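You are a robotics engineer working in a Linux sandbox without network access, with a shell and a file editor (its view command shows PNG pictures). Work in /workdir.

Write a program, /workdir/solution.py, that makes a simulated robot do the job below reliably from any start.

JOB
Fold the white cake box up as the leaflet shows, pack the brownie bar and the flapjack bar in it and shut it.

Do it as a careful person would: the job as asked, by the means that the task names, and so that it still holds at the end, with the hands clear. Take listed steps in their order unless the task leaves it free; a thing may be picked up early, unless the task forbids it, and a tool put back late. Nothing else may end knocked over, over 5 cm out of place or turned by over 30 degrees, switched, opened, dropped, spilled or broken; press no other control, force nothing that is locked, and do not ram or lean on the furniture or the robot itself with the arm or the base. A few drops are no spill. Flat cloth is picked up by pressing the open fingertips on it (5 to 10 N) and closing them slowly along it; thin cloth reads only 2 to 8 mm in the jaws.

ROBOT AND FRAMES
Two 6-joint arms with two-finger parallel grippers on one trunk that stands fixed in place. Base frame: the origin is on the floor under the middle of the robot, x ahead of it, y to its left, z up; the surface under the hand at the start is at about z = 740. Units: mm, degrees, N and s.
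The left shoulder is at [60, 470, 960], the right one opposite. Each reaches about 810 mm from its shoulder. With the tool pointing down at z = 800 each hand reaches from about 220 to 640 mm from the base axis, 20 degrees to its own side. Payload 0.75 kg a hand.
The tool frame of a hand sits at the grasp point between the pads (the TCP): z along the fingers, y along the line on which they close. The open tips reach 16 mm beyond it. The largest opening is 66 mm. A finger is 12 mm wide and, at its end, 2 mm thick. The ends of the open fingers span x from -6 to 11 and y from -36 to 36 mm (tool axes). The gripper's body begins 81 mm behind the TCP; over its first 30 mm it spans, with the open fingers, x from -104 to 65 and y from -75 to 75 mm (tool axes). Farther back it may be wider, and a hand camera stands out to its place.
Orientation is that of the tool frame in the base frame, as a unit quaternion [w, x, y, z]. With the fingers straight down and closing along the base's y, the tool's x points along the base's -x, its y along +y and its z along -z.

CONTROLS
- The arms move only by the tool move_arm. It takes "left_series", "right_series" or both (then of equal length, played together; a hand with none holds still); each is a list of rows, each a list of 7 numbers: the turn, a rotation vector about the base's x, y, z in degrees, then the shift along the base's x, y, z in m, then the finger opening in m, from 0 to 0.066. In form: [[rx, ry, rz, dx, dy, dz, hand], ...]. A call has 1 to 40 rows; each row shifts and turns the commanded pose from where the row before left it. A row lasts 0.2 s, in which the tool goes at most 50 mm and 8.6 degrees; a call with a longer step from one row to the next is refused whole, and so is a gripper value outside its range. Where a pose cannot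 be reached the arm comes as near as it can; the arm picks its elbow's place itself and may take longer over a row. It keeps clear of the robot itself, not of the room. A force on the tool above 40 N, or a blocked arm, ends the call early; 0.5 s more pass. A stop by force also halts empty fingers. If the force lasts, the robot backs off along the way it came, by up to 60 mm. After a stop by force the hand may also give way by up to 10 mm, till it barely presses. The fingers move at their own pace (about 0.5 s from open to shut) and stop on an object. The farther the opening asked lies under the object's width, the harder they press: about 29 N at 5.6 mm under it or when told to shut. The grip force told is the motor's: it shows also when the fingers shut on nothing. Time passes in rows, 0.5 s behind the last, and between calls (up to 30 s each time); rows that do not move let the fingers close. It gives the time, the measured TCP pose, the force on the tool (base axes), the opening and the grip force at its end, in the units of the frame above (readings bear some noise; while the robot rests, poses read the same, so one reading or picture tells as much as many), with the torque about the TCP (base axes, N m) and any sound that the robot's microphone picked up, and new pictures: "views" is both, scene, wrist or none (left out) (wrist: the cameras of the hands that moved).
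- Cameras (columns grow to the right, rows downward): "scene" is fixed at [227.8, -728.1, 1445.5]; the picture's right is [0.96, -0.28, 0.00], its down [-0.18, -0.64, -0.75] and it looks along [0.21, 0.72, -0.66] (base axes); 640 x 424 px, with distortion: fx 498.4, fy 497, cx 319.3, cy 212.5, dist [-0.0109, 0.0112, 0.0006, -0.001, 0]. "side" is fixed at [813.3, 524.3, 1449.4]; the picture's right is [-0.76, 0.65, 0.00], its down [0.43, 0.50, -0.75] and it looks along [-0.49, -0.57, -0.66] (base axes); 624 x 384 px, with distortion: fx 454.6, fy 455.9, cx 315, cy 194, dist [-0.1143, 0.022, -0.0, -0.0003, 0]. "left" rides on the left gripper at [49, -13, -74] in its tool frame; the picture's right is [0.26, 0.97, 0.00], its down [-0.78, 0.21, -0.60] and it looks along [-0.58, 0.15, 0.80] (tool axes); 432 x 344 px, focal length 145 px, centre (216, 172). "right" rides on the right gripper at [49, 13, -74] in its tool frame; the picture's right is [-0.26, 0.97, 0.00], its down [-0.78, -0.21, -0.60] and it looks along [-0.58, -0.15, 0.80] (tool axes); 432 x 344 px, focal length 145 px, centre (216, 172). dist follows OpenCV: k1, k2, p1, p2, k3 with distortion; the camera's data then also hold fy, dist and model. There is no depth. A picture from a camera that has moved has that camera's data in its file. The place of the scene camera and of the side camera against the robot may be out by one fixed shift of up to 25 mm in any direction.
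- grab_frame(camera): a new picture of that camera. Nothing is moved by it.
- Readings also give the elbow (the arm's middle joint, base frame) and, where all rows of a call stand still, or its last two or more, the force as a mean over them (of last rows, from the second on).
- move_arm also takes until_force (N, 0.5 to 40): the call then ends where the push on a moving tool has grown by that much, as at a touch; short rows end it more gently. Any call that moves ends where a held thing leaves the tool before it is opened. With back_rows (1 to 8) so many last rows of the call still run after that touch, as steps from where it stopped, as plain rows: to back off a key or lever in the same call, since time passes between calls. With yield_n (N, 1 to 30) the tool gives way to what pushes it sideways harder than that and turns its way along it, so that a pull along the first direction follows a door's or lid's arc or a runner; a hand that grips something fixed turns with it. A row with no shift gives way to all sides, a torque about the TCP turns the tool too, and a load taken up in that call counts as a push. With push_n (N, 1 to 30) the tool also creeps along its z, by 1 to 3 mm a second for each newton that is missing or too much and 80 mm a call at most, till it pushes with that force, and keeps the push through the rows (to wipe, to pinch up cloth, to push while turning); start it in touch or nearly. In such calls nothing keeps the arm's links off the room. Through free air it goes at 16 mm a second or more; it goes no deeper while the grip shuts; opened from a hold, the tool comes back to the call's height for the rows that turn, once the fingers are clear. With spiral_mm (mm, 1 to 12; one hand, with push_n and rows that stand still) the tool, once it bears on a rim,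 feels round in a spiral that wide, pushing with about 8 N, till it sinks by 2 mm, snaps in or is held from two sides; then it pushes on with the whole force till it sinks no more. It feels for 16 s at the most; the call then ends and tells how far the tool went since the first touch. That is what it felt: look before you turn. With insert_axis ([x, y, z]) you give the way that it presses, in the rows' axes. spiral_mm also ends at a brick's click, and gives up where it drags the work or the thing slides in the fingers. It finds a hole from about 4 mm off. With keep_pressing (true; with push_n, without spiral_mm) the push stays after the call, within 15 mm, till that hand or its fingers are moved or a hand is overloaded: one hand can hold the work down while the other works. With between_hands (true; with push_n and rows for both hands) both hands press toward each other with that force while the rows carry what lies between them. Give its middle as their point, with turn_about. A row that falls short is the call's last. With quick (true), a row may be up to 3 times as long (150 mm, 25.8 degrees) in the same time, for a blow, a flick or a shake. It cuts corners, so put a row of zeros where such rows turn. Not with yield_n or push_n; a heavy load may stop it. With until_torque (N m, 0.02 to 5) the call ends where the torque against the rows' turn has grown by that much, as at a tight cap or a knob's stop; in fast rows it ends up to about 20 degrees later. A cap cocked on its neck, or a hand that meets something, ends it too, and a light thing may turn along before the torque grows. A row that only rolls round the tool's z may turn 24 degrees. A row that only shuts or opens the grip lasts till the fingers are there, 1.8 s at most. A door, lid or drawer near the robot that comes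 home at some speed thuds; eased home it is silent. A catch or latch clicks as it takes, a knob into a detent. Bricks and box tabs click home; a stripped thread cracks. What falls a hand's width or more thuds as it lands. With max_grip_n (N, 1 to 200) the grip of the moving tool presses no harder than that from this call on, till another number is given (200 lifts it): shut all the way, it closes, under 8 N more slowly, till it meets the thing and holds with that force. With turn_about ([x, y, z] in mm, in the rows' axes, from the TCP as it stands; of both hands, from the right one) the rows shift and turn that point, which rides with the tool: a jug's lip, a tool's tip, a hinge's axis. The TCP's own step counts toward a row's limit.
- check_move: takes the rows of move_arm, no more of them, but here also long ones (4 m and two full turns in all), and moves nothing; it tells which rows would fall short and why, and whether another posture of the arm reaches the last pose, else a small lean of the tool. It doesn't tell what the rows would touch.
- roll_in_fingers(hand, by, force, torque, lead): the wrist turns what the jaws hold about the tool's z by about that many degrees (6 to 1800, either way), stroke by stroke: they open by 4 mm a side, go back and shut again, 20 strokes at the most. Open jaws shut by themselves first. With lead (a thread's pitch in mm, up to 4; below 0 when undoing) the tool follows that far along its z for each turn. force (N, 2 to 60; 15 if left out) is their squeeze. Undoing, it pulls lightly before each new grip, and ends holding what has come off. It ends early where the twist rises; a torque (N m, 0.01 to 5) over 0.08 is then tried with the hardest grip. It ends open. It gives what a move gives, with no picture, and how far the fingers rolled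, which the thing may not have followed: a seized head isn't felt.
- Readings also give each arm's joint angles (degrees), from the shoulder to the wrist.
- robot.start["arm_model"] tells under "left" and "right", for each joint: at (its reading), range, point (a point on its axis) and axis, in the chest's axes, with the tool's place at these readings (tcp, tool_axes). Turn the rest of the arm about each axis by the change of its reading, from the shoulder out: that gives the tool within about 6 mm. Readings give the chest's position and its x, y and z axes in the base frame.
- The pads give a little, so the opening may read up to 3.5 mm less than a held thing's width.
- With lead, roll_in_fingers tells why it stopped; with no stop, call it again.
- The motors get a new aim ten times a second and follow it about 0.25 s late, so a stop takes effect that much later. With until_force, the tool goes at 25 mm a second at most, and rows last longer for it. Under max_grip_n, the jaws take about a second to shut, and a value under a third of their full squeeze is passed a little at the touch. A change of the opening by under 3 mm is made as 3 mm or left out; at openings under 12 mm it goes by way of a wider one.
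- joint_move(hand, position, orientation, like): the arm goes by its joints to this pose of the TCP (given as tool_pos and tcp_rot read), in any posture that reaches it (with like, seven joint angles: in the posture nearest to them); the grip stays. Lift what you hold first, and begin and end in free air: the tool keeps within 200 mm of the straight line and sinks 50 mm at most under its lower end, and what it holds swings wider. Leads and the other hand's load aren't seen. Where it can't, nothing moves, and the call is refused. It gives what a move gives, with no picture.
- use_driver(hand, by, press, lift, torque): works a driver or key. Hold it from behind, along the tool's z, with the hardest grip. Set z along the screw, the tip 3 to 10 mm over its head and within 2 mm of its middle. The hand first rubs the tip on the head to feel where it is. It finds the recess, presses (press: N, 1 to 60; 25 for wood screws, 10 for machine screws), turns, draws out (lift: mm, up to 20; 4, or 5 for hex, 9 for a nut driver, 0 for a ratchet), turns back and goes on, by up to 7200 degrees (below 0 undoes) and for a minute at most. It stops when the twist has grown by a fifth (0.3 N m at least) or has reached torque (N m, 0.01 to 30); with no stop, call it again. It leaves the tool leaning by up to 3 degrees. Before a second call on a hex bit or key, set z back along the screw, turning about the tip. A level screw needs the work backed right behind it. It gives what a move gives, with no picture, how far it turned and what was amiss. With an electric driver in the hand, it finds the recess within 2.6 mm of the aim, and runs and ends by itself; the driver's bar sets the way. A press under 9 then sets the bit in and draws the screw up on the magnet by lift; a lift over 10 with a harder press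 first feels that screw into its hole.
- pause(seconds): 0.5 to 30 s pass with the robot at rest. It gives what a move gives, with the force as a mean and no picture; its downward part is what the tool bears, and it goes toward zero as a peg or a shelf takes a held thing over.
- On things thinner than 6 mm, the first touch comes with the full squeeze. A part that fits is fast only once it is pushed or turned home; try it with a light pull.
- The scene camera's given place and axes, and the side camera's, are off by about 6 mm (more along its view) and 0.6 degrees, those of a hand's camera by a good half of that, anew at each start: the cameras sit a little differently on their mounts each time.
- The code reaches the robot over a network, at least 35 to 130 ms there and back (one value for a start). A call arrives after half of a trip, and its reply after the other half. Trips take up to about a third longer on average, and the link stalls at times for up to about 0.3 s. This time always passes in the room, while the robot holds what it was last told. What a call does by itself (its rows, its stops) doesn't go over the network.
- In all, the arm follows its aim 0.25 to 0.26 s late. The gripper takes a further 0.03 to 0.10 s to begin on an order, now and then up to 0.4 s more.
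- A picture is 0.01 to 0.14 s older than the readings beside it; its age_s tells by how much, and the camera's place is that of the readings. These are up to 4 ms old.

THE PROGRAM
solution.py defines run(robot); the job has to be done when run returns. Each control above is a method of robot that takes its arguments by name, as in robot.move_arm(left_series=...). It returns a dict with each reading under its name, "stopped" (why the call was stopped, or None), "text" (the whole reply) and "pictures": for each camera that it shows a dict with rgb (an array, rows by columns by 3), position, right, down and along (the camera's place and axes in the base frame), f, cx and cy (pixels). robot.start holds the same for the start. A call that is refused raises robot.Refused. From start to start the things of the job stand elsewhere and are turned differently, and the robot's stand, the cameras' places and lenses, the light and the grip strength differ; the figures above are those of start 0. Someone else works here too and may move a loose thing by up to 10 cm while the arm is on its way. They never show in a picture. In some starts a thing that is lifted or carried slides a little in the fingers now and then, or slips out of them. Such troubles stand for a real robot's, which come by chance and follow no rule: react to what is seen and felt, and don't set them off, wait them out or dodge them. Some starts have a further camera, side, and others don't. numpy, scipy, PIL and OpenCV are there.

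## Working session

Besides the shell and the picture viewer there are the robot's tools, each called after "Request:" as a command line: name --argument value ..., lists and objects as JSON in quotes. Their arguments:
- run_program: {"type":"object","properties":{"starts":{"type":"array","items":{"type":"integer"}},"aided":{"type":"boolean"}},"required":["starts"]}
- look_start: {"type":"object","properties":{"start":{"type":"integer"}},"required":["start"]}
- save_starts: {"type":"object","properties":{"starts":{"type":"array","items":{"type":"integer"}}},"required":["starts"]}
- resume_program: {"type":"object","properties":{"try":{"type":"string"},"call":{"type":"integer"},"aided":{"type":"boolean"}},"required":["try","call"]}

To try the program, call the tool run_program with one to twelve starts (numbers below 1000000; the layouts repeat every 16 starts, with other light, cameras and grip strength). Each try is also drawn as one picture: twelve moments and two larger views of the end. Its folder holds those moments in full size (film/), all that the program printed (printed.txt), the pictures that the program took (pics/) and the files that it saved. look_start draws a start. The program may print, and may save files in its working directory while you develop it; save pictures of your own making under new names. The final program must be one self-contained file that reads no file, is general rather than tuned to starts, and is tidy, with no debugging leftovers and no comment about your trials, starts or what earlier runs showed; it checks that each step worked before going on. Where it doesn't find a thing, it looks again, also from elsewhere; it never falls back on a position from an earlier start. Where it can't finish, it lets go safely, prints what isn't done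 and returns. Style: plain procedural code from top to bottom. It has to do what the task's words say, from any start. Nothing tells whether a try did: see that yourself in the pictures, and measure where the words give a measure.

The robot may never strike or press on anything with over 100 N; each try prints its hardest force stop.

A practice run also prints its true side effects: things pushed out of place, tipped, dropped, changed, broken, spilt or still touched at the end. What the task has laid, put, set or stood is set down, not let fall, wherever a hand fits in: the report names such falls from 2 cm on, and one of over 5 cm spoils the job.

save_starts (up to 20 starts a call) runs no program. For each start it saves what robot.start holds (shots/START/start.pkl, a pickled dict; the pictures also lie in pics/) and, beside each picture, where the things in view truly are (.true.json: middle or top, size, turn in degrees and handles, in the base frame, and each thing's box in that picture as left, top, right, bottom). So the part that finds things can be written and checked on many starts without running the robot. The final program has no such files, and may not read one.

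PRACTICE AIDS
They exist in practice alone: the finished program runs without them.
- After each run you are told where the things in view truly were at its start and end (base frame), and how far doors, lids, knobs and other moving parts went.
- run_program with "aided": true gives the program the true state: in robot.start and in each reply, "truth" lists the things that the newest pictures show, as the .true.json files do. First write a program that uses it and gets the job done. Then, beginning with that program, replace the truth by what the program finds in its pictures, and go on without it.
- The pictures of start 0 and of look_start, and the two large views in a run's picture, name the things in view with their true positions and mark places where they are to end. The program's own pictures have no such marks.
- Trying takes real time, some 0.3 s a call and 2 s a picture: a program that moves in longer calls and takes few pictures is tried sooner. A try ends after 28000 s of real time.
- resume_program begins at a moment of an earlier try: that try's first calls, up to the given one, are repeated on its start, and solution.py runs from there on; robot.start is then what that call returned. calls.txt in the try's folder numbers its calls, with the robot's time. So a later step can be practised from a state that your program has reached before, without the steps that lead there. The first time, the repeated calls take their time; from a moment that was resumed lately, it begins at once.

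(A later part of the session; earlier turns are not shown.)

```bash
cd /workdir; cat src/4fold.py
```

```text
# ---------------------------------------------------------------- flaps

# For each flap: the point of its crease at which it is lifted, and its length from there.
FLAPS = {("side", -1): ((-81.5, -55), 53.5), ("side", 1): ((81.5, -55), 53.5), "inner": ((0, 146.3), 52.5),
         ("wing", -1): ((-77.1, -245), 45.3), ("wing", 1): ((77.1, -245), 45.3), "flap": ((0, -303), 44.9)}


def hold(hand, along, lean=0.65):
    """Keep the card down with the shut fingertips, at this place on its middle line."""
    if state[hand]["push"].any() and np.linalg.norm(tip_of(hand) - to_base(state["box"], (0, along, 0))) < 20:
        return
    z, y = ((0.1, -lean, -1), -ALONG_X) if hand == "left" else ((0, lean, -1), ALONG_X)
    let_go(hand)
    travel(hand, at((0, along, 16), z, y))
    locate_box()
    move(**{hand: at((0, along, 16), z, y)})
    settle(hand, within=2, tries=1)
    move(**{hand: at((0, along, 2), z, y)}, step=4, free=False)
    to_spare = 33 - bear(hand, 12 * DOWN)
    bear(hand, min(20, 12 + to_spare) * DOWN)


def lift_flap(name):
    """Pin the card beside a crease with one fingertip, take the flat flap's edge on the other pad, and tip the hand."""
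    (hinge, length), outward, shift = FLAPS[name], PANELS[name][1], np.zeros(3)
    hand, pin, angle = ("left", 4.5, 36) if name == "inner" else ("right", 6.0, 38 if name == "flap" else 40)
    y, wide = ALONG_Y if outward[1] else -ALONG_X, length + pin + 5
    level = (2.4, 3.4, 1.6, 2.9, 4.0, 2.0)[state["attempt"] % 6]     # the tilt that puts the outer tip on the table

    def fingers(tipped, height, opening, press=0.0, width=None):
        z = DOWN + np.tan(np.radians(tipped - level)) * outward
        p, R, _ = at([*hinge, height] - pin * outward, z, y, width or opening, -np.sign(outward @ y))
        return p + shift, R, opening, press * DOWN

    def pinch(tipped):
        return fingers(tipped, 2, length + pin - 14, 22 + 12 * (outward[0] > 0), length + pin * np.cos(np.radians(tipped)))

    if hand == "right":
        rest("left")
    travel(hand, fingers(0, 25, wide), 70)
    locate_box()
    move(**{hand: fingers(0, 14, wide)})
    for _ in range(4):
        settle(hand)
        move(**{hand: [fingers(0, 2, wide), fingers(0, 2, wide, 22)]}, step=4, free=False)
        off = (miss_of(hand) + shift) * [1, 1, 0]
        if abs(off @ place_of(state["box"])[1] @ outward) < 2:
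            break
        shift -= 0.8 * off
        move(**{hand: [fingers(0, 3, wide), fingers(0, 14, wide)]}, step=4, free=False)
    else:
        return False
    move(**{hand: [pinch(0)] * 5}, free=False, max_grip_n=9)
    squeeze = move(**{hand: [pinch(a) for a in np.linspace(3, angle, 10)]}, free=False)[hand + "_grip_force"]
    move(**{hand: [fingers(angle, 3, wide - 4, 4), fingers(angle, 10, wide)]}, step=8, free=False, max_grip_n=200)
    move(**{hand: fingers(angle / 2, 70, 66)}, step=15)
    state["folds"][name] = 17 if squeeze > 3 else 5
    return squeeze > 3


def pad_by(hinge, outward, y, opening=66, tilt=5.0):
    """Waypoints for the pad of an open hand beside a flap: by distance outward from its hinge, height and push."""
    def pad(distance, height, push=(0, 0)):
        z = DOWN - np.tan(np.radians(tilt)) * outward
        pose = at([*hinge, height] + distance * outward, z, y, opening, np.sign(outward @ y))
        return *pose, place_of(state["box"])[1] @ (push[0] * outward - push[1] * DOWN)

    return pad


def fold_over(pad, length, angle, push):
    """Catch the lifted edge of a flap on the right pad, lead it over to an angle and let the crease set there."""
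    def over(a, force):
        c, s = np.cos(np.radians(a)), np.sin(np.radians(a))
        return pad((length - 9) * c + 1.5 * s, 1.5 + (length - 9) * s - 1.5 * c, (-force * s, force * c))

    travel("right", pad(length + 8, 14), 75)
    move(right=[pad(length + 8, 1), pad(length - 2, 1)], step=8, free=False)
    arc = [over(a, max(0, a - 70) / 18) for a in (10, 25, 45, 70, 90, 105, 125, 140) if a < angle - 8]
    move(right=arc + [over(angle - 8, push)], step=5, free=False)
    dwell(2)
    move(right=over(angle, push), step=2, free=False)
    dwell()
    move(right=[over(angle - 20, 0), over(angle - 55, 0), pad(35, length + 15)], step=10)


def fold_flap(name):
    """Bend a side or a lid wing so far that it springs back to square.

    The lid's flap is bent less: its spring against the front wall is what keeps the lid shut."""
    (hinge, length), outward = FLAPS[name], PANELS[name][1]
    enough = 55 if name == "flap" else 80
    if locate_box(name) < enough:
        if state["folds"][name] < 12 and state["attempt"] and not lift_flap(name):
            return False
        if name == "flap":
            hold("left", -185, 0.55)
            fold_over(pad_by(hinge, outward, ALONG_Y, 25, 35), length, 115, 3)
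        elif name[0] == "wing":
            hold("left", -185, 0.55)
            fold_over(pad_by((hinge[0], -268), outward, ALONG_X), length, 155, 7)
        else:
            hold("left", 35)
            fold_over(pad_by(hinge, outward, ALONG_X), length, 158, 7)
            state["folds"].update({("ear", name[1], end): -32 for end in (-1, 1)})
        locate_box(name)
    return state["folds"][name] >= enough


# ---------------------------------------------------------------- ears

def fold_ear(side, end):
    """Sweep an ear round with the inner finger, well past square, while the outer finger backs the side wall.

    A back ear is bent a little farther: if it stood out, the back wall would wedge under it."""
    def fingers(inner, outer, along, height, lean=0.8):
        z = (-0.012 * max(0, inner - 105) * (side < 0), -lean * end, -1)
        return at((side * (inner + outer) / 2, end * (83.2 + along), height), z, -end * ALONG_X, outer - inner)

    def sweep(a, outer=0, lean=0.8):
        across, along = 45 * np.sin(np.radians(a)), 45 * np.cos(np.radians(a))
        inner = 82.7 - across + 1.5 * np.sign(along)
        return fingers(inner, max(inner, outer), along + 7, 13 + across * (0.12 if a <= 90 else 0.08), lean)

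    hand, name = "left" if end > 0 else "right", ("ear", side, end)
    hold(*(("right", -25) if end > 0 else ("left", 100)))
    travel(hand, fingers(130, 130, 95, 45), 90)
    locate_box()
    move(**{hand: [fingers(130, 130, 72, 15), fingers(130, 130, 46, 13)]}, step=10)
    move(**{hand: [sweep(-10), sweep(10), sweep(30, 70), sweep(50, 90), sweep(70, 94), sweep(88, 93, 0.55)]}, step=8, free=False)
    move(**{hand: [sweep(105, 88, 0.3)] + [sweep(a, 85, 0.3) for a in (120, 135, 149 if end > 0 else 157)]}, step=6, free=False)
    dwell()
    move(**{hand: [fingers(inner, 85, -30, 15, 0.3) for inner in (47, 38, 29, 20, 17, 17)]}, free=False)
    reply = move(**{hand: [fingers(22, 88, -33, 25, 0.3), fingers(24, 90, -30, 75, 0.3)]}, step=15, views="wrist")
    state["folds"][name] = read_ear(views_in(reply)[0], name)
    return state["folds"][name] >= 65


def draw_box():
    """Draw the box to the place for its front wall, with the hand that holds it down."""
    clear_bars()
    hold("left", 100)
    shift, (p, R) = np.array([*(state["front"] - state["box"])[:2], 0]), state["left"]["goal"]
    force = 8 * unit(shift) + 20 * DOWN
    move(left=[(p, R, None, force), (p + shift, R, None, force), (p + shift, R, None, 20 * DOWN)], step=10, free=False)
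    state["box"] = state["box"] + [*(tip_of("left") - p - R @ TIP)[:2], 0]
    rest("left")
    locate_box()
    return lies_at(state["front"], 15 + 3 * state["attempt"], 15)


# ---------------------------------------------------------------- the front wall

def jaws(lower, upper, push=(0, 0)):
    """Waypoint of the left hand with its two fingertips at these (Y, Z) in the middle of the box."""
    across = np.subtract(lower, upper)
    pose = at((0, *np.add(lower, upper) / 2), (0, across[1], -across[0]), (0, *across), np.linalg.norm(across))
    return *pose, place_of(state["box"])[1] @ [0, *push]


def raise_front():
    """Get a finger under the inner wall's lifted edge and lead the front wall up against the ears."""
    if locate_box("front") < 20:
        hold("right", -25)
        if state["attempt"] and not lift_flap("inner"):
            return False
        pad = pad_by((0, 86.7), ALONG_Y, ALONG_Y, 52, 45)
        travel("left", pad(125, 35), 70)
        move(left=pad(122, 6), step=10, free=False)
        move(left=[pad(103, 4), pad(99, 14)], step=6, free=False)
        arc = ((93, 25), (90, 40), (88, 55), (88, 70), (88, 85), (88, 95))
        move(left=[pad(r * np.cos(np.radians(a)), r * np.sin(np.radians(a))) for r, a in arc], step=10, free=False)
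        dwell(3)
        move(left=[pad(40, 85), pad(90, 90), pad(125, 90)], step=15)
        locate_box("front")
    return state["folds"]["front"] >= 20


def roll_front():
    """Stand the front wall up with one finger, roll its top and the inner wall over the ears with the other, and lock it."""
    def rising(angle, opening):
        angle, tilt = np.radians([angle, 48])
        upper = np.array([86.7 + 94 * np.cos(angle), 1.5 + 94 * np.sin(angle)])
        return jaws(upper + opening * np.array([np.cos(tilt), -np.sin(tilt)]), upper)

    if state["attempt"]:
        locate_box("front", "top", "inner")
    hold("right", -25)
    travel("left", jaws((205.1, 69.9), (205, 70)), 70)
    move(left=jaws((185.1, 54.9), (185, 55)), step=15)
    move(left=[rising(angle, opening) for angle, opening in ((35, 0.1), (55, 15), (70, 35), (85, 55))], step=10, free=False)
    for lower, upper in (((110, 55), (68, 95)), ((98, 46), (52, 85)), ((95, 38), (42, 70)), ((94, 30), (38, 52)),
                         ((93, 22), (43, 32)), ((99, 16), (49, 20)), ((105, 11), (55, 12))):
        move(left=jaws(lower, upper), step=6, degrees=4, free=False)
    state["folds"].update(front=90, top=90, inner=90)
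    seat_tabs()
    rest(*HANDS)
    return locate_box("front", "top", "inner") > 78 and (state["clicks"] >= 2 or state["attempt"] >= 2)


def seat_tabs():
    """Pinch the inner wall against the front wall, then push it down till its tabs click into the floor."""
    def astride(y, height, tilt, opening=0):
        return at((0, y, height), (0, np.tan(np.radians(tilt)), -1), ALONG_Y, opening)

    def rim(x, height, press=0.0):
        return *at((x, 82, height), DOWN, ALONG_X), press * DOWN

    for _ in range(6):
        grip("left", 45)
        move(left=astride(81, 14, 10, 45), free=False)
        grip("left", 0)
        move(left=astride(82, 15, -2), degrees=2, free=False)
        if state["left"]["width"] < 11:
            break
    else:
        raise Failed("the inner wall doesn't go in")
    grip("left", 0, 12)
    move(left=[(*astride(83, 12, 0), 20 * DOWN), (*astride(83, 5, 0), 24 * DOWN)], step=2, free=False)
    bear("left", np.zeros(3))
    grip("left", 30)
    move(left=[astride(82, 75, 0, 30), rim(0, 75)], step=15)
    for x in (0, -45, 45):
        move(left=rim(x, 66))
        move(left=[rim(x, 57), rim(x, 55, 20)], step=4, free=False)
        move(left=[rim(x, 57), rim(x, 68)], step=4, free=False)
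        if state["clicks"] >= 2:
            break


def on_front(height, opening=0.0, tipped=0.0):
    """Waypoint of the left fingers astride the front wall, with the box tipped over its front edge."""
    R = turn([-np.radians(tipped), 0, 0])
    return at([0, 88.2, 0] + R @ [0, -4.8, height], R @ DOWN, ALONG_Y, opening)


def take_front(height, force):
    """Grip the rolled front wall with the left hand."""
    travel("left", on_front(75, 40), 90)
    locate_box()
    move(left=on_front(75, 40))
    settle("left", within=2)
    move(left=on_front(height, 40), step=10)
    if not 5 < grip("left", 0, force) < 13:
        raise Failed("the front wall isn't between the fingers")


def shift_box():
    """Take the box by its front wall and slide it to the place for its lid."""
    clear_bars()
    take_front(30, 15)
    state["box"] = state["lid"].copy()
    move(left=on_front(30), step=10, degrees=3)
    settle("left", within=2)
    grip("left", 40)
    move(left=on_front(90, 40), step=15)
    rest("left")
    locate_box()
    return lies_at(state["lid"], 12 + 2 * state["attempt"], 4 + state["attempt"])


# ---------------------------------------------------------------- the back wall and the lid

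FROM_BEHIND = (0, 1, -1)    # the right fingers' direction when they work on the lid's outside


def on_panel(name, point, **folds):
    """Where a point of the flat blank lies in the box frame with some creases at other angles."""
    origin, axes = folded(BASE, {**state["folds"], **folds})[name]
    return origin + axes @ point - [0, 0, TABLE]


def raise_back():
    """Lead the back wall up to square by the lid's flap, then lay the lid out again for its wings to be folded."""
    def fingers(back, lid, opening, finger):
        point = on_panel("flap", (0, -325, 1.5 + 2.5 * finger), back=back, lid=lid)
        return at(np.maximum(point, [0, -400, 1 + 0.7 * opening * (finger > 0)]), FROM_BEHIND, ALONG_Y, opening, finger)

    def below(y, height):
        return at((0, y, height), FROM_BEHIND, ALONG_Y, 40, -1)

    if state["attempt"] and locate_box("flap") < 10 and not lift_flap("flap"):
        return False
    hold("left", 0)
    travel("right", below(-360, 25), 75)
    move(right=[below(-358, 5), below(-336, 3)], step=8, free=False)
    for back in (4, 10, 20, 30, 40, 50, 60, 70, 80, 90):
        move(right=fingers(back, min(20 + state["attempt"], 0.7 * back), 40, -1), step=12, free=False)
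    risen = locate_box("back", "lid") > 70
    way_down = [fingers(70, 12, 40, -1), fingers(55, 8, 40, -1)] + [fingers(a, 0, 40, 1) for a in (45, 35, 25, 15)]
    move(right=way_down, step=25, free=False)
    move(right=[fingers(8, 0, 16, 1), fingers(0, 0, 16, 1)], step=10, free=False)
    state["folds"].update(back=1, lid=0)
    dwell()
    hold("left", -185, 0.55)
    move(right=[below(-330, 2), below(-365, 4), below(-375, 50)], step=15, free=False)
    return risen


def behind_lid(back, lid, along=70.0):
    """Waypoint of the shut right fingertips on the outside of the lid."""
    return at(on_panel("lid", (0, -139.7 - along, -2), back=back, lid=lid), FROM_BEHIND, -ALONG_X)


def stand_lid():
    """Tip the box forward to get a finger under its lid, and set the back wall's crease so that the lid stays up."""
    rest(*HANDS)
    if locate_box("back", "lid") < 28:
        travel("right", at((0, -345, 15), FROM_BEHIND, -ALONG_X), 100)
        settle("right", within=2)
        take_front(25, 20)
        move(left=[on_front(25, 0, a) for a in (5, 10, 15, 20)], degrees=3, free=False)
        move(right=at((0, -275, 8), FROM_BEHIND, -ALONG_X), step=12, free=False)
        move(left=[on_front(25, 0, a) for a in (15, 10, 5, 0)], degrees=3, free=False)
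        for arc in ((15, 25, 35, 45), (55, 65, 75, 85, 92)):
            move(right=[behind_lid(a, min(20, 0.5 * a), 135) for a in arc], step=15, free=False)
        dwell()
        move(right=[behind_lid(a, 8, 135) for a in (75, 60, 45, 30, 20)], step=20, free=False)
        grip("left", 40)
        move(left=on_front(90, 40), right=drawn_back("right"), step=15)
        rest(*HANDS)
        locate_box("back", "lid")
    return state["folds"]["back"] >= 28


def lies_in_box(pose):
    return np.abs(from_base(state["box"], to_base(pose, BAR_OUTLINE))[:, :2]).max() < 88


def pack(name, along):
    """Lay a bar across the box's floor at this place."""
    views = views_in(rest(*HANDS, views="both"))
    locate_box()
    pose = find_bar(name, views)
    if not lies_in_box(pose):
        spot = np.array([*to_base(state["box"], (0, along, 0))[:2], state["box"][2] + 90])
        carry_bar(name, pose, [spot], CARD, 72)
    score, pose = search_bar(overlook(state["box"]), name, state["box"], CARD)
    return score > 0.4 and lies_in_box(pose)


def lead_lid():
    """With the left fingers on the rim, push the back wall up and the lid over till its flap nears the front wall."""
    def rim(y, height, press=0.0):
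        return *at((0, y, height), (0.1, -1, -1), -ALONG_X), press * DOWN

    travel("left", rim(84, 70), 110)
    locate_box()
    move(left=rim(84, 70))
    settle("left", within=2)
    move(left=[rim(84, 58), rim(84, 56, 12)], step=4, free=False)
    travel("right", behind_lid(20, 0, 120), 120)
    move(right=behind_lid(20, 0))
    settle("right", within=2)
    move(right=[behind_lid(a, min(20, 0.3 * a)) for a in (35, 45, 55, 65, 75, 85, 91)], step=20, free=False)
    for arc in ((30, 36), (42, 48), (55, 62)):
        move(right=[behind_lid(91, a) for a in arc], step=8, free=False)
    move(left=[rim(84, 58), rim(90, 62), rim(150, 90), rim(150, 150)], step=12, free=False)


def tuck_flap():
    """With the right fingers behind the box, pinch the flap in over the lid's corner and press the lid home."""
    def corner(lid, flap, gap=0.0):
        return jaws(on_panel("flap", (0, -334, -gap), back=89, lid=lid, flap=flap)[1:],
                    on_panel("lid", (0, -278, -gap), back=89, lid=lid)[1:])

    def behind(y, height):
        return at((0, y, height), FROM_BEHIND, -ALONG_X)

    p, R, opening, _ = corner(69, 70, 8)
    move(left=swing("left", (p - 25 * R[:, 2], R, opening)), right=behind_lid(91, 65), step=20)
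    settle("left", within=1.5)
    move(left=corner(69, 70), step=5, free=False)
    move(right=[behind_lid(91, 55), behind(-104, 72), behind(-102, 36), behind(-91, 36)], step=10, free=False)
    for lid, flap in ((69, 82), (69, 93), (69, 104), (69, 116), (73, 116), (77, 116)):
        move(left=corner(lid, flap), step=3, degrees=3, free=False)
    move(left=[jaws((82, 62), (46, 84)), jaws((83, 61), (48, 72)), jaws((82.5, 59), (50, 59))], step=3, degrees=3, free=False)
    move(left=jaws((82.5, 55), (50, 55), (0, -12)), step=3, free=False)
    dwell()
    move(left=[jaws((82.5, 58), (50, 58)), jaws((82.5, 100), (50, 100))], right=[behind(-105, 40), behind(-130, 80)],
         step=8, free=False)


def is_shut():
    rest(*HANDS)
    return locate_box("back", "lid") + state["folds"]["lid"] > 172


def shut():
    if not is_shut():
        lead_lid()
        tuck_flap()
        state["folds"].update(back=88, lid=92, flap=87)
        dwell(5)
        return is_shut()
    return True
```

```bash
cd /workdir; cat src/3bars.py src/5run.py
```

```text
# ---------------------------------------------------------------- poses and looks

DOWN, ALONG_X, ALONG_Y = np.array([0, 0, -1.0]), np.array([1.0, 0, 0]), np.array([0, 1.0, 0])
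BARS = ("brownie", "flapjack")
# Fingertips, finger direction and closing direction of the right hand's calibration poses.
SURVEY = [((330, -180, 90), (0.2, 0.8, -1), (0, 1, 0)), ((420, -220, 130), (-0.5, 0.7, -1), (1, 0, 0)),
          ((400, -80, 100), (0, 0, -1), (1, 0, 0)), ((330, 20, 90), (0.4, -0.2, -1), (1, 1, 0)),
          ((370, -160, 100), (-0.5, -0.5, -1), (-1, 0, 0)), ((420, -80, 160), (-0.5, 0.7, -1), (-1, -1, 0)),
          ((380, 20, 160), (0.6, 0.4, -1), (-1, -1, 0)), ((350, -190, 160), (0.6, -0.6, -1), (-1, -1, 0)),
          ((330, -280, 230), (0, 0.15, -1), (0, 1, 0))]
# For each part of the work: the place of the box at which the arms reach best, the span of y in which they still
# reach, and the points of the box frame that need bare table under them (the card's corners, the hands' low parts).
FRONT_END = [(-135, 144), (135, 144), (-79, 202), (79, 202)]
LID_END = [(-135, -144), (-122, -279), (122, -279), (-61, -348), (61, -348)]
WORK = {"sides": ((390, -100), (-140, -70), FRONT_END + LID_END + [(170, -55), (175, -222), (165, -305)]),
        "front": ((390, -20), (-40, 20), FRONT_END + LID_END + [(175, 222)]),
        "lid": ((390, 100), (60, 120), LID_END + [(-84, 88), (84, 88), (160, -268), (0, -480)])}


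def at(tip, z, y, opening=0.0, finger=0, on=None):
    """A waypoint with the fingertips (or the one on this side of the jaws) at a point of the box frame."""
    origin, axes = place_of(state["box"] if on is None else on)
    R = axes @ frame(z, np.asarray(y, float))
    return origin + axes @ tip - R @ (TIP + [0, finger * opening / 2, 0]), R, opening


def mirrored(hand, tip, z, y):
    """A pose given for the right hand, as it is for this hand."""
    flip = np.array([1, 1 if hand == "right" else -1, 1])
    return flip * tip, flip * z, flip * y * flip[1]


def drawn_back(hand):
    """Waypoints that draw the fingers back the way they point."""
    p, R = state[hand]["goal"]
    return [(p + [0, 0, 8], R, None), (p + [0, 0, 30] - 60 * R[:, 2], R, None)]


def let_go(hand):
    """If the fingertips press on something, take the push off them and draw them back."""
    if state[hand]["push"].any():
        bear(hand, np.zeros(3))
        move(**{hand: drawn_back(hand)}, step=12)


def rest(*hands, **options):
    """Take hands up and aside, where their cameras overlook the table."""
    ways = {}
    for hand in hands:
        let_go(hand)
        up = raised(state[hand]["goal"], 130)
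        ways[hand] = [up] + swing(hand, at(*mirrored(hand, (340, -340, 175), (0, 0.85, -1), ALONG_Y), 66, on=BASE), up)
    return move(**ways, step=35, degrees=8, **options)


def look():
    return [view for camera in ("scene", *HANDS) for view in views_in(take_readings(state["robot"].grab_frame(camera=camera)))]


def calibrate(poses):
    """Find the flat blank, the errors of the arms and cameras from pictures of it, and the bare table round it."""
    overview, views = views_in(rest(*HANDS, views="both")), []
    for hand in HANDS:
        for pose in poses:
            way = swing(hand, at(*mirrored(hand, *pose), 66, on=(0, -30, 0)))
            views += views_in(move(**{hand: way}, step=35, degrees=8, views="wrist"))
        overview += views_in(rest(hand, views="wrist"))
    state["box"] = search_blank(overview + views)[1]
    fit_box(overview, (20, 14, 9, 5), calibrate=True)
    agreeing = fit_box(overview + views, (20, 14, 9, 5, 3, 3), calibrate=True)
    for hand in HANDS:
        state[hand]["goal"] = true_pose(state[hand], state[hand]["q"])
    bars = [search_bar(overview, name) for name in BARS]
    map_table(overview + views, [to_base(state["box"], corners) for _, _, corners in PANELS.values()]
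              + [to_base(pose, BAR_OUTLINE) for score, pose in bars if score > 0.3])
    return np.sum(agreeing < 25) <= len(agreeing) // 5


def choose_places():
    """Settle where the box is to lie for each part of the work."""
    for part, (best, (low, high), points) in WORK.items():
        places = np.array(list(itertools.product(range(best[0], best[0] + 16, 5), range(low, high + 1, 5))))
        lacking = np.maximum(10 - room_at(places[:, None] + np.array(points)), 0)
        state[part] = np.array([*places[np.argmin((lacking ** 2).sum(1) + 0.1 * ((places - best) ** 2).sum(1))], 0.0])
    return True


def locate_box(*creases):
    """Look where the box lies and how a chain of creases stands; returns the first one's angle.

    If the box isn't where it was, it is searched for with the hands out of the way, and the step has to begin anew."""
    def measure(views):
        if creases:
            read_creases(views, creases)
        fit_box(views, (14, 8, 4, 3), creases)

    views = look()
    measure(views)
    covers = [cover_of([view], [state["box"]]) for view in views]
    if np.median([table / (card + table + 0.05) for card, table in covers]) > 0.09 + 0.02 * state["attempt"]:
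        rest(*HANDS)
        views = look()
        state["box"] = search_box(views)
        measure(views)
        raise Failed("the box isn't where it was")
    return state["folds"][creases[0]] if creases else None


def lies_at(pose, within, degrees):
    return np.all(np.abs(state["box"] - pose) < [within, within, degrees])


# ---------------------------------------------------------------- the bars

BAR_GRIP = 4.0      # N, well under what dents cake


def overlook(point):
    """A picture from the left hand, as nearly over this point as it reaches with ease."""
    shoulder = state["left"]["point"][1][:2]
    tip = shoulder + (point[:2] - shoulder) * min(0.95, 560 / np.linalg.norm(point[:2] - shoulder))
    return views_in(travel("left", at((*tip, 130), (0.1, -0.15, -1), ALONG_Y, 66, on=BASE), 130, views="wrist"))


def find_bar(name, views):
    """Pose of a bar, from these pictures if they show it clearly, or else from over the likely places."""
    score, pose = search_bar(views, name)
    for point in (pose, state["box"], (350, 300), (550, 250), (500, 0)):
        if score > 0.55:
            break
        score, pose = max((score, pose), search_bar(overlook(np.array(point)), name), key=lambda match: match[0])
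    if score < 0.4:
        raise Failed("the %s bar isn't seen" % name)
    return pose


def over_bar(pose, height, lean, opening=66):
    """Waypoint of a hand across a bar, with a lean across and along it."""
    return at((0, 0, height), (lean[0], -lean[1], -1), ALONG_X, opening, on=pose)


def plan_carry(pose, goals):
    """The hand, the way round and the lean with which a bar and one of the goals are reached."""
    for hand, across, along in itertools.product(HANDS, (0, 0.12, -0.12), (0, 0.3, 0.55, 0.85)):
        def rolls(places):
            found = [(place, [posture(hand, over_bar(place, height, (across, along))) for height in (5, 75)])
                     for place in places]
            return [(abs(q[0][5] - 0.5), place) for place, q in found if all(a is not None and a[2] > 0.4 for a in q)]

        ends = [rolls([place + [0, 0, half] for place in places for half in (0, 180)]) for places in ([pose], goals)]
        if all(ends):
            return (hand, *(min(end, key=lambda option: option[0])[1] for end in ends), (across, along))
    return None


def holds_bar(hand):
    return 34 < state[hand]["width"] < 50


def set_down(hand, goal, lean, height, floor):
    """Carry the bar in the fingers to a pose at this height, and lower it onto what lies there."""
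    up = raised(state[hand]["goal"], height)
    move(**{hand: [up] + [raised(step, height) for step in swing(hand, over_bar(goal, height, lean, 0), up)]}, step=20)
    settle(hand, within=2)
    if not holds_bar(hand):
        raise Failed("a bar slipped out of the fingers")
    move(**{hand: over_bar(goal, 4 + floor, lean, 0)}, step=6, free=False)


def carry_bar(name, pose, goals, floor=0.0, height=15.0):
    """Pick a bar up lightly and set it down at a goal.  Nothing is done if it isn't found under the hand."""
    for _ in range(4):
        plan = plan_carry(pose, goals)
        if plan is None:
            raise Failed("the %s bar is out of reach" % name)
        hand, pose, goal, lean = plan
        hover = over_bar(pose, 36, lean)
        if np.linalg.norm(hover[0] - state[hand]["goal"][0]) > 40:
            rest(HANDS[hand == "left"])
            travel(hand, hover, 90)
        score, seen = search_bar(views_in(move(**{hand: swing(hand, hover)}, views="wrist")), name, pose)
        if score < 0.4:
            return
        seen[2] = pose[2] + (seen[2] - pose[2] + 90) % 180 - 90
        shift, pose = np.abs(seen - pose), seen
        if shift.max() < 8:
            break
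    else:
        return
    move(**{hand: over_bar(pose, 28, lean)})
    settle(hand, within=2)
    move(**{hand: over_bar(pose, 5, lean)}, step=8)
    grip(hand, 0, BAR_GRIP)
    if holds_bar(hand):
        try:
            set_down(hand, goal, lean, height, floor)
        except Failed:
            if holds_bar(hand):
                set_down(hand, pose, lean, height, 0)
            raise
    grip(hand, 55 if floor else 66)
    move(**{hand: raised(state[hand]["goal"], 80)}, step=12)


def hindrance(poses, other, margin):
    """For each pose of a bar, how far it reaches into the work's room, toward the other bar or off the bare table."""
    corners = np.array([to_base(pose, BAR_OUTLINE) for pose in poses])
    depth = 0
    for box, across, ahead in ((state["box"], 160, 225), (state["front"], 190, 285)):
        local = from_base(box, corners)
        depth = np.maximum(depth, np.minimum(across - np.abs(local[..., 0]), ahead - local[..., 1]).max(1) + margin)
    if not margin:
        return depth
    crowding = np.maximum(115 - np.linalg.norm(poses[:, :2] - other[:2], axis=1), 0)
    return depth + 3 * crowding + 3 * np.maximum(15 - room_at(corners).min(1), 0)


def clear_bars():
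    """Put the bars that lie where the box is worked on aside, as far as they are within reach."""
    spots = np.array(list(itertools.product(range(280, 641, 15), range(60, 401, 15), (90, 60, 120, 30, 150))), float)
    spots = spots[np.abs(np.linalg.norm(spots[:, :2] - state["left"]["point"][1][:2], axis=1) - 450) < 170]
    for _ in range(6):
        views = views_in(rest(*HANDS, views="both"))
        bars = {name: find_bar(name, views) for name in BARS}
        for name, other in (BARS, BARS[::-1]):
            costs = hindrance(spots, bars[other], 12)
            best = np.argsort(costs + np.linalg.norm((spots - [450, 320, 90]) * [0.03, 0.03, 0.02], axis=1))[:3]
            if hindrance([bars[name]], bars[other], 0)[0] > costs[best].max() and plan_carry(bars[name], spots[best]):
                carry_bar(name, bars[name], spots[best])
                break
        else:
            break
    rest(*HANDS)


# ---------------------------------------------------------------- sliding the flat blank

def slide(goal, spots):
    """Press the shut fingers on spots of the card and slide it to a pose."""
    leans = {"left": (0.1, -0.45, -1), "right": (0, 0.1, -1)}

    def fingers(pose, height, force=(0, 0, 0)):
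        return {hand: (*at((*to_base(pose, (*spot, 0))[:2], height), leans[hand], ALONG_Y, on=BASE), force)
                for hand, spot in spots.items()}

    start = state["box"].copy()
    for hand, pose in fingers(start, 30).items():
        travel(hand, pose)
    locate_box()
    start = state["box"].copy()
    move(**fingers(start, 12), step=8)
    move(**fingers(start, 2), step=5, free=False)
    # A short way is lost in the joints' give, so it is made longer by a detour.
    middle = (start + goal) / 2 + [0, 25 * (np.linalg.norm((goal - start)[:2]) < 40), 0]
    path = [fingers(start, 2, 14 * DOWN)]
    for a, b in ((start, middle), (middle, goal)):
        count = int(np.abs((b - a) / [12, 12, 3]).max()) + 2
        path += [fingers(pose, 2, 6 * unit([*(b - a)[:2], 0]) + 14 * DOWN) for pose in np.linspace(a, b, count)[1:]]
    move(**{hand: [poses[hand] for poses in path + [fingers(goal, 3), fingers(goal, 12)]] for hand in spots}, free=False)
    state["box"] = goal.copy()
    move(**fingers(goal, 70), step=15)


def bring_blank():
    """Slide the flat blank to its first work place, with the bars out of its way."""
    clear_bars()
    locate_box()
    if not lies_at(state["sides"], 10, 3):
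        box = state["box"]
        spots = [(0, y) for y in range(165, -286, -15) if to_base(box, (0, y, 0))[0] > min(285, box[0] - 1)]
        beyond = np.linalg.norm((to_base(box, (*spots[0], 0)) - state["left"]["point"][1])[:2]) - 660
        if beyond > 0:
            slide(box + [*unit((state["sides"] - box)[:2]) * (beyond + 30), 0], {"right": (0, 0)})
        else:
            slide(state["sides"], {"left": spots[0], "right": spots[-1]})
        rest(*HANDS)
        locate_box()
    return lies_at(state["sides"], 10 + state["attempt"], 3 + 0.4 * state["attempt"])


# ---------------------------------------------------------------- the job

ATTEMPTS = 7
# Each part of the job with its steps; a step looks first, acts, and returns whether it has worked.
JOB = [("finding the flat box", [(calibrate, SURVEY[::2]), (choose_places,)]),
       ("sliding it to where both hands reach it", [(bring_blank,), (calibrate, SURVEY)]),
       ("raising its sides", [(step, ("side", side)) for step in (lift_flap, fold_flap) for side in (-1, 1)]),
       ("folding its ears in", [(fold_ear, 1, -1), (fold_ear, -1, -1), (draw_box,), (fold_ear, 1, 1), (fold_ear, -1, 1)]),
       ("raising its front wall", [(lift_flap, "inner"), (lift_flap, "inner"), (raise_front,)]),
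       ("locking its inner wall", [(roll_front,)]),
       ("raising its back wall", [(shift_box,), (lift_flap, ("wing", -1)), (lift_flap, ("wing", 1)), (lift_flap, "flap"),
                                  (raise_back,)]),
       ("folding the lid's wings and flap", [(fold_flap, ("wing", -1)), (fold_flap, ("wing", 1)), (fold_flap, "flap"),
                                             (stand_lid,)]),
       ("packing the brownie bar", [(pack, "brownie", 22)]),
       ("packing the flapjack bar", [(pack, "flapjack", -40)]),
       ("shutting the box", [(shut,)])]


def back_off():
    """Let go of whatever the fingers touch, and take both hands out of the way."""
    for _ in range(3):
        try:
            low = [hand for hand in HANDS if tip_of(hand)[2] < TABLE + 200]
            for hand in low:
                bear(hand, np.zeros(3))
                grip(hand, min(66, state[hand]["width"] + 15) if state[hand]["width"] > 2 else 0)
            if low:
                move(**{hand: drawn_back(hand) for hand in low}, step=12)
            rest(*HANDS)
            return
        except (Failed, state["robot"].Refused) as trouble:
            print("Backing off:", trouble)


def carry_out(step, *arguments):
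    """Repeat a step till it has worked, backing off whenever it is cut short."""
    state["firmness"] = 1.0
    for state["attempt"] in range(ATTEMPTS):
        try:
            if step(*arguments):
                return True
        except (Failed, state["robot"].Refused) as trouble:
            print("Cut short:", trouble)
            back_off()
    return False


def run(robot):
    set_up(robot)
    for index, (_, steps) in enumerate(JOB):
        if not all(carry_out(*step) for step in steps):
            back_off()
            print("Not done: " + ", ".join(part for part, _ in JOB[index:]) + ".")
            return
    print("The box is folded, packed and shut.")
```

```bash
cd /workdir; cat dev2.py; cat s2.sh; ls
```

```text
# ---------------------------------------------------------------- development harness
import pickle, time
np.set_printoptions(precision=1, suppress=True, linewidth=250)
OUT = open('out.txt', 'w'); LOG = []; NCALL = [0]; TRUTH = {}; KEEP = [True]; PEAK = [0, '']; G = globals()
def say(*a):
    OUT.write(' '.join(f'{x:.2f}' if isinstance(x, (float, np.floating)) else str(x) for x in a) + '\n'); OUT.flush()
def truth(r):
    t = r.get('truth', [])
    if isinstance(t, dict): t = t['things']
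    return {a['name'].replace('white cake box ', '').replace('white cake ', ''): a for a in t}
SHORT = {'right side': 'RS', 'left side': 'LS', 'right front ear': 'RFE', 'left front ear': 'LFE', 'right back ear': 'RBE', 'left back ear': 'LBE', 'front wall': 'FW', 'wall top': 'WT', 'inner wall': 'IW', 'back wall': 'BW', 'lid': 'LID', 'right lid wing': 'RW', 'left lid wing': 'LW', 'lid flap': 'LF'}
NAME = {'RS': ('side', -1), 'LS': ('side', 1), 'RFE': ('ear', -1, 1), 'LFE': ('ear', 1, 1), 'RBE': ('ear', -1, -1), 'LBE': ('ear', 1, -1), 'FW': 'front', 'WT': 'top', 'IW': 'inner', 'BW': 'back', 'LID': 'lid', 'RW': ('wing', -1), 'LW': ('wing', 1), 'LF': 'flap'}
BYNAME = {v: k for k, v in NAME.items()}; SHOWN = {}
def true_angles(): return {s: TRUTH[k]['now'] for k, s in SHORT.items() if k in TRUTH}
def changed():
    out = [(s, a) for s, a in true_angles().items() if abs(a - SHOWN.get(s, 0)) > 1.5]; SHOWN.update(out)
    return ' '.join(f'{s}={a:.0f}' for s, a in out)
def dbox():
    b = TRUTH.get('box')
    return f"dbox {np.r_[b['centre'][:2], (b['yaw'] + 360) % 360 - 180] - state.get('box', 0)}{' tilt %s' % b['tilt'] if b.get('tilt') else ''}" if b else ''
def where():
    import traceback
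    return '>'.join(f'{f.name}:{f.lineno}' for f in traceback.extract_stack() if 'solution' in f.filename and f.lineno < HARNESS and f.name not in ('run', 'carry_out', 'send', 'move', '<genexpr>', '<module>'))
class Spy:
    def __init__(s, robot): s.robot = robot; s.start = s.last = s.arm = robot.start; s.Refused = robot.Refused
    def __getattr__(s, n):
        def f(**k):
            r = getattr(s.robot, n)(**k); NCALL[0] += 1
            if 'left_wrist_force' in r:
                s.arm = r
                for h in HANDS:
                    F = np.linalg.norm(r[h + '_wrist_force'])
                    if F > PEAK[0]: PEAK[:] = F, h[0] + ' ' + where()
            if r.get('pictures'):
                TRUTH.update(truth(r))
                if KEEP[0]: LOG.append((NCALL[0], r, {h: state[h]['q'].copy() for h in HANDS}, state.get('box'), dict(state['folds']), where()))
            if r.get('stopped'): say('  STOP', NCALL[0], where(), r['stopped'][:95], *[np.round(r[h + '_wrist_force']) for h in HANDS])
            if r.get('heard'): say('  HEARD', NCALL[0], r['heard'], where())
            if 'short' in r.get('text', ''): say('  TEXT', NCALL[0], [l[:160] for l in r['text'].split('\n') if 'short' in l])
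            s.last = r
            if HOOK[0] and n == 'move_arm': HOOK[0](r)
            return r
        return f
HOOK = [None]
def tell(tag, *hands, pic=False):
    if pic: state['robot'].grab_frame(camera='scene')
    B = place_of(state['box'])[1]; r = state['robot'].arm
    say(f"  #{NCALL[0]} {tag}", *[f"{h[0].upper()} tip={from_base(state['box'], tip_of(h))} miss={B.T @ miss_of(h)} F={(B.T @ r[h + '_wrist_force']).round()} w={state[h]['width']:.0f} g={r[h + '_grip_force']:.1f}" for h in hands], *([dbox(), changed()] if pic else []))
def trace(*names, pic=True, views=None):
    """Log the hands after each move that is made inside these functions."""
    plain = G['move']
    def move(*a, **k):
        w = where(); on = any(n + ':' in w for n in names) and not any(n + ':' in w for n in ('travel', 'rest', 'settle'))
        if on and views and 'views' not in k: k['views'] = views
        r = plain(*a, **k)
        if on: tell(w.split('>')[-1], *[h for h in HANDS if k.get(h) is not None], pic=pic)
        return r
    G['move'] = move
def wrap(name, after):
    plain = G[name]
    def f(*a, **k):
        r = plain(*a, **k); after(r, *a, **k); return r
    f.__name__ = name; G[name] = f
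SHARE = [0]
wrap('cover_of', lambda r, v, poses: SHARE.append(r[1][0] / (r[0][0] + r[1][0] + 0.05)) if len(poses) == 1 else None)
wrap('locate_box', lambda r, *c: say(f'  #{NCALL[0]} located', state['box'], dbox(), f'bare {np.median(SHARE[-3:]):.3f}', *[f"{BYNAME[n]} {state['folds'][n]:.0f}/{true_angles().get(BYNAME[n], -99):.0f}" for n in c], '|', changed()))
wrap('read_ear', lambda r, v, n: say(f'  #{NCALL[0]} ear {BYNAME[n]} {r}/{true_angles().get(BYNAME[n], -99):.0f}'))
def _bar(r, views, name, *a):
    t = TRUTH.get(name + ' bar'); say(f'  #{NCALL[0]} bar', name, r[0], r[1], 'true', *([t['centre'], t['yaw'] % 180, t.get('tilt')] if t else []))
wrap('search_bar', _bar)
wrap('plan_carry', lambda r, *a: say('  plan', r))
wrap('grip', lambda r, h, o, *f: say(f'  #{NCALL[0]} grip', where().split('>')[-1], r, state['robot'].arm[h + '_grip_force']) if o == 0 else None)
wrap('search_box', lambda r, *a: say('  SEARCH', state['box'], '->', r))
def print(*a): say('  PRINT', *[str(x)[:110] for x in a])
def save(name): pickle.dump((NCALL[0], {k: v for k, v in state.items() if k != 'robot'}), open(f'cp_{name}.pkl', 'wb'))
def label(step): return step[0].__name__ + ''.join(' ' + BYNAME.get(a, str(a)) for a in step[1:] if not isinstance(a, list))
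def go(robot, checkpoint=None, last=99, first=None):
    robot = Spy(robot); start = 0
    if checkpoint:
        NCALL[0], d = pickle.load(open('/workdir/runs/%s/cp_%s.pkl' % checkpoint, 'rb')); state.update(d); state['robot'] = robot; start = checkpoint[1] + 1
    else: set_up(robot)
    steps = [s for _, part in JOB for s in part]
    try:
        for i, step in list(enumerate(steps))[start if first is None else first:last + 1]:
            def logged(*a, f=G[step[0].__name__]):
                if state['attempt']: say('  RETRY', label(step), state['attempt'])
                return f(*a)
            PEAK[0] = 0; t = time.process_time(); ok = carry_out(logged, *step[1:]); robot.grab_frame(camera='scene'); save(i)
            say('STEP', i, label(step), 'ok' if ok else 'FAILED', f"call {NCALL[0]} t={robot.arm['t']:.0f} cpu={time.process_time() - t:.0f} peak {PEAK[0]:.0f} {PEAK[1]} |", changed(), *([state[p] for p in WORK] if i == 1 else []))
            if not ok: back_off(); break
    finally:
        say('END', ' '.join(f'{s}={a:.0f}' for s, a in true_angles().items()), *[from_base((*TRUTH['box']['centre'][:2], TRUTH['box']['yaw'] + 180), np.array(TRUTH[b + ' bar']['centre'], float)).round() for b in BARS if b + ' bar' in TRUTH])
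        save('end'); pickle.dump(LOG, open('log.pkl', 'wb'))
#!/bin/bash
# compact summary of a run call: s2.sh [NNN]
n=${1:-$(ls -d /workdir/runs/* | tail -1 | xargs basename | cut -c1-3)}
for d in /workdir/runs/${n}_*; do echo "== $(basename $d) $(grep STEP $d/out.txt | tail -1 | cut -d' ' -f2-8)"
grep -E 'STOP|RETRY|FAILED|PRINT|SEARCH|TEXT|END|HEARD' $d/out.txt | grep -v 'HEARD.*click' | grep -v 'PRINT.*stopped in' | sed -E 's/stopped in //; s/the force on the tool passed its limit//; s/\(the read[^[]*//; s/^ +//' | cut -c1-150; grep -A8 Traceback $d/printed.txt | tail -4; done
CAL.pkl
__pycache__
b.sh
b2.sh
ba.py
cal.py
calfix.py
core.py
d.sh
d1.py
d2.py
d3.py
d4.py
d5.py
d6.py
dev.py
dev2.py
dr.py
dry.py
exp
fit0.py
fits.pkl
geo.py
half.npy
job1.py
job2.py
job2_old.py
job3.py
job3_old.py
job3_pre.py
job4.py
job5.py
kin.py
lay.py
lay2.py
leaf.py
lg.py
lg2.py
lib0.py
mk.sh
mont.py
off.py
out.sh
pickposes.py
pics
plot.py
poses.pkl
rect.py
runs
s2.sh
shots
solution.py
src
st.py
start0
sum.sh
t1.py
t10.py
t11.py
t12.py
t13.py
t14.py
t15.py
t2.py
t3.py
t5.py
t6.py
t7.py
t8.py
t9.py
tips.py
tipsdev.py
top.py
trk.py
trk2.py
trk3.py
trk4.py
v
vis.py
vis_old.py
```

```bash
cd /workdir; ls runs | tail -12; grep -v -E 'bar |located' runs/068_start22/out.txt | cut -c1-220 | tail -50; echo; cat runs/069_*/out.txt | cut -c1-260 | tail -40
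```

```text
066_start7
066_start8
067_start14
068_start14
068_start16
068_start18
068_start22
068_start26
068_start29
068_start41
068_start44
069_start22
STEP 4 lift_flap RS ok call 179 t=374 cpu=1 peak 33 r lift_flap:1001 | RS=16
STEP 5 lift_flap LS ok call 192 t=392 cpu=0 peak 34 r lift_flap:1000 | LS=18
STEP 6 fold_flap RS ok call 214 t=437 cpu=1 peak 24 r fold_flap:1051>fold_over:1027 | 
STEP 7 fold_flap LS ok call 228 t=465 cpu=0 peak 30 r fold_flap:1051>fold_over:1025 | 
  #249 ear LBE 95/95
STEP 8 fold_ear 1 -1 ok call 250 t=503 cpu=1 peak 24 l fold_ear:1080 | LS=89 LBE=95
  #260 ear RBE 90/94
STEP 9 fold_ear -1 -1 ok call 261 t=528 cpu=0 peak 25 l fold_ear:1078 | RS=87 RBE=94
STEP 10 draw_box ok call 283 t=571 cpu=1 peak 28 l draw_box:1089>hold:967>bear:250 | 
  #301 ear LFE 85/89
STEP 11 fold_ear 1 1 ok call 302 t=610 cpu=1 peak 29 l fold_ear:1078 | LFE=89
  #312 ear RFE 85/88
STEP 12 fold_ear -1 1 ok call 313 t=635 cpu=0 peak 31 l fold_ear:1076 | RS=89 RFE=88
STEP 13 lift_flap IW ok call 340 t=674 cpu=0 peak 30 l lift_flap:1002 | IW=6
STEP 14 lift_flap IW ok call 355 t=692 cpu=0 peak 32 l lift_flap:992 | IW=10
STEP 15 raise_front ok call 368 t=712 cpu=1 peak 25 r raise_front:1117 | 
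  STOP 381 roll_front:1143>seat_tabs:1159>grip:258 stopped in row 2 (right hand): the force on the tool passed its limit at 40 N (the readings are [-8. 12.  2.] [-5. -3.  2.]
  PRINT Cut short: stopped in row 2 (right hand): the force on the tool passed its limit at 40 N (the readings are from after the
  #385 grip back_off:1372 0.00 0.00
  PRINT Backing off: the left hand can't reach [416.  21. 866.]
  #389 grip back_off:1372 0.00 0.10
  PRINT Backing off: the left hand can't reach [419.  21. 853.]
  #393 grip back_off:1372 0.00 0.00
  PRINT Backing off: the left hand can't reach [422.  18. 860.]
  RETRY roll_front 1
  STOP 413 roll_front:1141 stopped in row 4 (left hand): the force on the tool passed its limit at 40 N (the readings are  [ 10. -10.   5.] [ 2. -1.  2.]
  PRINT Cut short: stopped in row 4 (left hand): the force on the tool passed its limit at 40 N (the readings are from after the 
  #417 grip back_off:1372 0.00 0.10
  RETRY roll_front 2
  STOP 439 roll_front:1141 stopped in row 4 (left hand): the force on the tool passed its limit at 40 N (the readings are  [ 0. -0.  3.] [ 2. -0.  4.]
  PRINT Cut short: stopped in row 4 (left hand): the force on the tool passed its limit at 40 N (the readings are from after the 
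  #443 grip back_off:1372 0.00 26.00
  RETRY roll_front 3
  STOP 464 roll_front:1141 stopped in row 3 (left hand): the force on the tool passed its limit at 40 N (the readings are  [ 10. -10.   5.] [ 1. -1.  4.]
  PRINT Cut short: stopped in row 3 (left hand): the force on the tool passed its limit at 40 N (the readings are from after the 
  #468 grip back_off:1372 0.00 26.40
  RETRY roll_front 4
  STOP 490 roll_front:1141 stopped in row 4 (left hand): the force on the tool passed its limit at 40 N (the readings are  [-2.  1.  4.] [2. 0. 4.]
  PRINT Cut short: stopped in row 4 (left hand): the force on the tool passed its limit at 40 N (the readings are from after the 
  #494 grip back_off:1372 0.00 25.70
  RETRY roll_front 5
  STOP 516 roll_front:1141 stopped in row 4 (left hand): the force on the tool passed its limit at 40 N (the readings are  [ 12. -13.   6.] [2. 0. 3.]
  PRINT Cut short: stopped in row 4 (left hand): the force on the tool passed its limit at 40 N (the readings are from after the 
  #520 grip back_off:1372 0.00 25.10
  RETRY roll_front 6
  STOP 541 roll_front:1141 stopped in row 4 (left hand): the force on the tool passed its limit at 40 N (the readings are  [ 13. -13.   5.] [ 2. -0.  4.]
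  PRINT Cut short: stopped in row 4 (left hand): the force on the tool passed its limit at 40 N (the readings are from after the 
  #545 grip back_off:1372 0.00 25.60
STEP 16 roll_front FAILED call 548 t=1000 cpu=7 peak 40 l roll_front:1141 | 
END RS=90 LS=92 RFE=88 LFE=89 RBE=81 LBE=90 FW=50 WT=54 IW=56 BW=-0 LID=-0 RW=0 LW=0 LF=0 [ 91. 297.   9.] [191.  95.   9.]

369 roll_front:1136 [ 3. -2.  5.] [ 1. -1. 25.] [ -1.7 -25.4   6.2] 105.00
370 roll_front:1137 [-9.  6.  6.] [ 2. -2. 24.] [ -2.  -25.5   6.3] 106.00
371 roll_front:1138 [-10.   8.   5.] [ 1. -0. 25.] [ -2.  -25.5   6.3] 105.00
372 roll_front:1141 [-9. 12.  4.] [ 2. -1. 25.] [ -2.  -25.5   6.3] 97.00
373 roll_front:1141 [-11.  13.   6.] [ 2. -1. 24.] [ -2.  -25.5   6.3] 92.00
374 roll_front:1141 [-12.  14.   5.] [ 2. -1. 25.] [ -2.  -25.5   6.3] 88.00
375 roll_front:1141 [-8. 12.  4.] [ 1. -1. 24.] [ -2.  -25.5   6.3] 81.00
376 roll_front:1141 [-11.  14.   4.] [ 2. -0. 25.] [ -2.  -25.5   6.3] 73.00
377 roll_front:1141 [-12.  16.   6.] [ 2. -1. 25.] [ -2.  -25.5   6.3] 63.00
378 roll_front:1141 [-12.  15.   5.] [ 1. -0. 24.] [ -2.1 -25.5   6.3] 58.00
379 roll_front:1143 [-2.  1.  4.] [ 1. -1. 24.] [ -2.  -25.4   6.3] 56.00
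380 roll_front:1143 [-17.  21.   6.] [ 2.  0. 24.] [ -2.  -25.4   6.3] 55.00
  STOP 381 roll_front:1143>seat_tabs:1159>grip:258 stopped in row 2 (right hand): the force on the tool passed its limit at 40 N (the readings are [-7. 12.  2.] [-6. -4.  3.]
381 roll_front:1143 [-7. 12.  2.] [-6. -4.  3.] [ -2.  -25.4   6.3] 34.00
  PRINT Cut short: stopped in row 2 (right hand): the force on the tool passed its limit at 40 N (the readings are from after the
END 
```

```bash
cd /workdir; cat runs/068_start41/out.txt | cut -c1-220 | tail -30; cat d4.py; cat d2.py
```

```text
  #124 bar brownie 0.70 [440. 367. 144.] true [449.0, 361.0, 749.0] 143.00 0
  #124 bar flapjack 0.47 [535. 392. 124.] true [546.0, 384.0, 749.0] 121.00 0
  #125 bar flapjack 0.70 [536. 391. 120.] true [546.0, 384.0, 749.0] 121.00 0
  #129 located [284.5 -16.6  29.5] dbox [ 7.5 -4.4 -0.5] bare 0.000 | 
  #134 located [285.1 -16.3  29.5] dbox [ 6.9 -4.7 -0.5] bare 0.000 | 
  PRINT Cut short: the left hand can't reach [ 392. -118.  757.]
  #138 grip back_off:1372 0.00 25.60
  #140 grip back_off:1372 0.00 26.30
  RETRY bring_blank 5
  #143 bar brownie 0.29 [444. 365. 136.] true [449.0, 361.0, 749.0] 143.00 0
  #144 bar brownie 0.69 [440. 367. 144.] true [449.0, 361.0, 749.0] 143.00 0
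  #144 bar flapjack 0.47 [536. 391. 124.] true [546.0, 384.0, 749.0] 121.00 0
  #145 bar flapjack 0.70 [536. 391. 120.] true [546.0, 384.0, 749.0] 121.00 0
  #149 located [284.5 -16.3  29.5] dbox [ 6.5 -4.7 -0.5] bare 0.000 | 
  #154 located [284.9 -16.5  29.4] dbox [ 6.1 -4.5 -0.4] bare 0.000 | 
  PRINT Cut short: the left hand can't reach [ 392. -118.  757.]
  #158 grip back_off:1372 0.00 26.20
  #160 grip back_off:1372 0.00 22.50
  RETRY bring_blank 6
  #163 bar brownie 0.29 [446. 364. 136.] true [449.0, 361.0, 749.0] 143.00 0
  #164 bar brownie 0.69 [440. 367. 144.] true [449.0, 361.0, 749.0] 143.00 0
  #164 bar flapjack 0.46 [536. 391. 120.] true [546.0, 384.0, 749.0] 121.00 0
  #165 bar flapjack 0.70 [536. 391. 120.] true [546.0, 384.0, 749.0] 121.00 0
  #169 located [284.4 -16.6  29.4] dbox [ 6.6 -4.4 -0.4] bare 0.000 | 
  #174 located [284.6 -16.4  29.4] dbox [ 6.4 -4.6 -0.4] bare 0.000 | 
  PRINT Cut short: the left hand can't reach [ 392. -118.  757.]
  #178 grip back_off:1372 0.00 24.50
  #180 grip back_off:1372 0.00 25.80
STEP 2 bring_blank FAILED call 183 t=337 cpu=7 peak 19 l back_off:1374 | 
END RS=0 LS=0 RFE=0 LFE=0 RBE=0 LBE=0 FW=0 WT=-0 IW=-0 BW=-0 LID=0 RW=0 LW=0 LF=0 [323. 258.   9.] [419. 231.   9.]
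exec(open('d2.py').read().split('for dx,dy')[0])
import json
for s in range(16):
    t=json.load(open(glob.glob(f'shots/{s}/pics/*scene.true.json')[0])); t=t['things'] if isinstance(t,dict) else t
    b=[a for a in t if a['name']=='white cake box'][0]; pose=np.r_[b['centre'][:2],(b['yaw']+360)%360-180]
    robot=dry.Dry(globals()); set_up(robot); rest(*HANDS); state['sides']=np.array([390.,-100,0]); state['box']=pose.copy(); out=[]
    for k in range(3):
        try: robot.reset(); ok=bring_blank(); out.append(f'hands {robot.worst[0]:.0f} plate {robot.worst[1]:.0f} q3 {robot.q3:.0f} q5 {robot.q5:.0f}')
        except Failed as e: out.append(str(e)); break
        if ok: break
    print(s,pose,out)
import sys,glob,dry,numpy as np
exec(''.join(open(f).read() for f in sorted(glob.glob('src/*.py'))))
np.set_printoptions(precision=1,suppress=True)
def dead_band(arm,q): return np.zeros((2,6))
def bear(h,f): state[h]['push']=np.array(f,float)
def force_lead(*a): return np.zeros(6)
def locate_box(*c): return 15
def views_in(r): return [0]
def read_ear(*a): return 88
def clear_bars(): rest(*HANDS)
def is_shut(): rest(*HANDS); return False
g0=grip
def grip(h,o,f=200): g0(h,o,f); state[h]['width']=8; return 8
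steps=[s for _,p in JOB for s in p]
for dx,dy in [(0,0),(20,-40),(20,40),(-20,-40),(-20,40)]:
    robot=dry.Dry(globals()); set_up(robot); rest(*HANDS); out=[]
    for p in WORK: state[p]=np.array([*WORK[p][0],0.])+[dx,dy,0]
    state['box']=state['sides'].copy(); state['folds'].update({n:17 for n in list(FLAPS)+['front','back','lid']}); w=np.full(5,999.); q=[999,999]
    for i,s in enumerate(steps):
        if i<4 or s[0] is pack: continue
        state['folds'].update(back=0,lid=0)
        try: s[0](*s[1:])
        except Failed as e: out.append(f'{i} {s[0].__name__}: {e}'); rest(*HANDS)
        if robot.worst[0]<5 or robot.worst[1]<15 or robot.q3<22 or robot.q5<9: out.append(f'{i} {s[0].__name__} hands {robot.worst[0]:.0f} plate {robot.worst[1]:.0f} q3 {robot.q3:.0f} q5 {robot.q5:.0f}')
        robot.reset()
    print((dx,dy),'; '.join(out))
```

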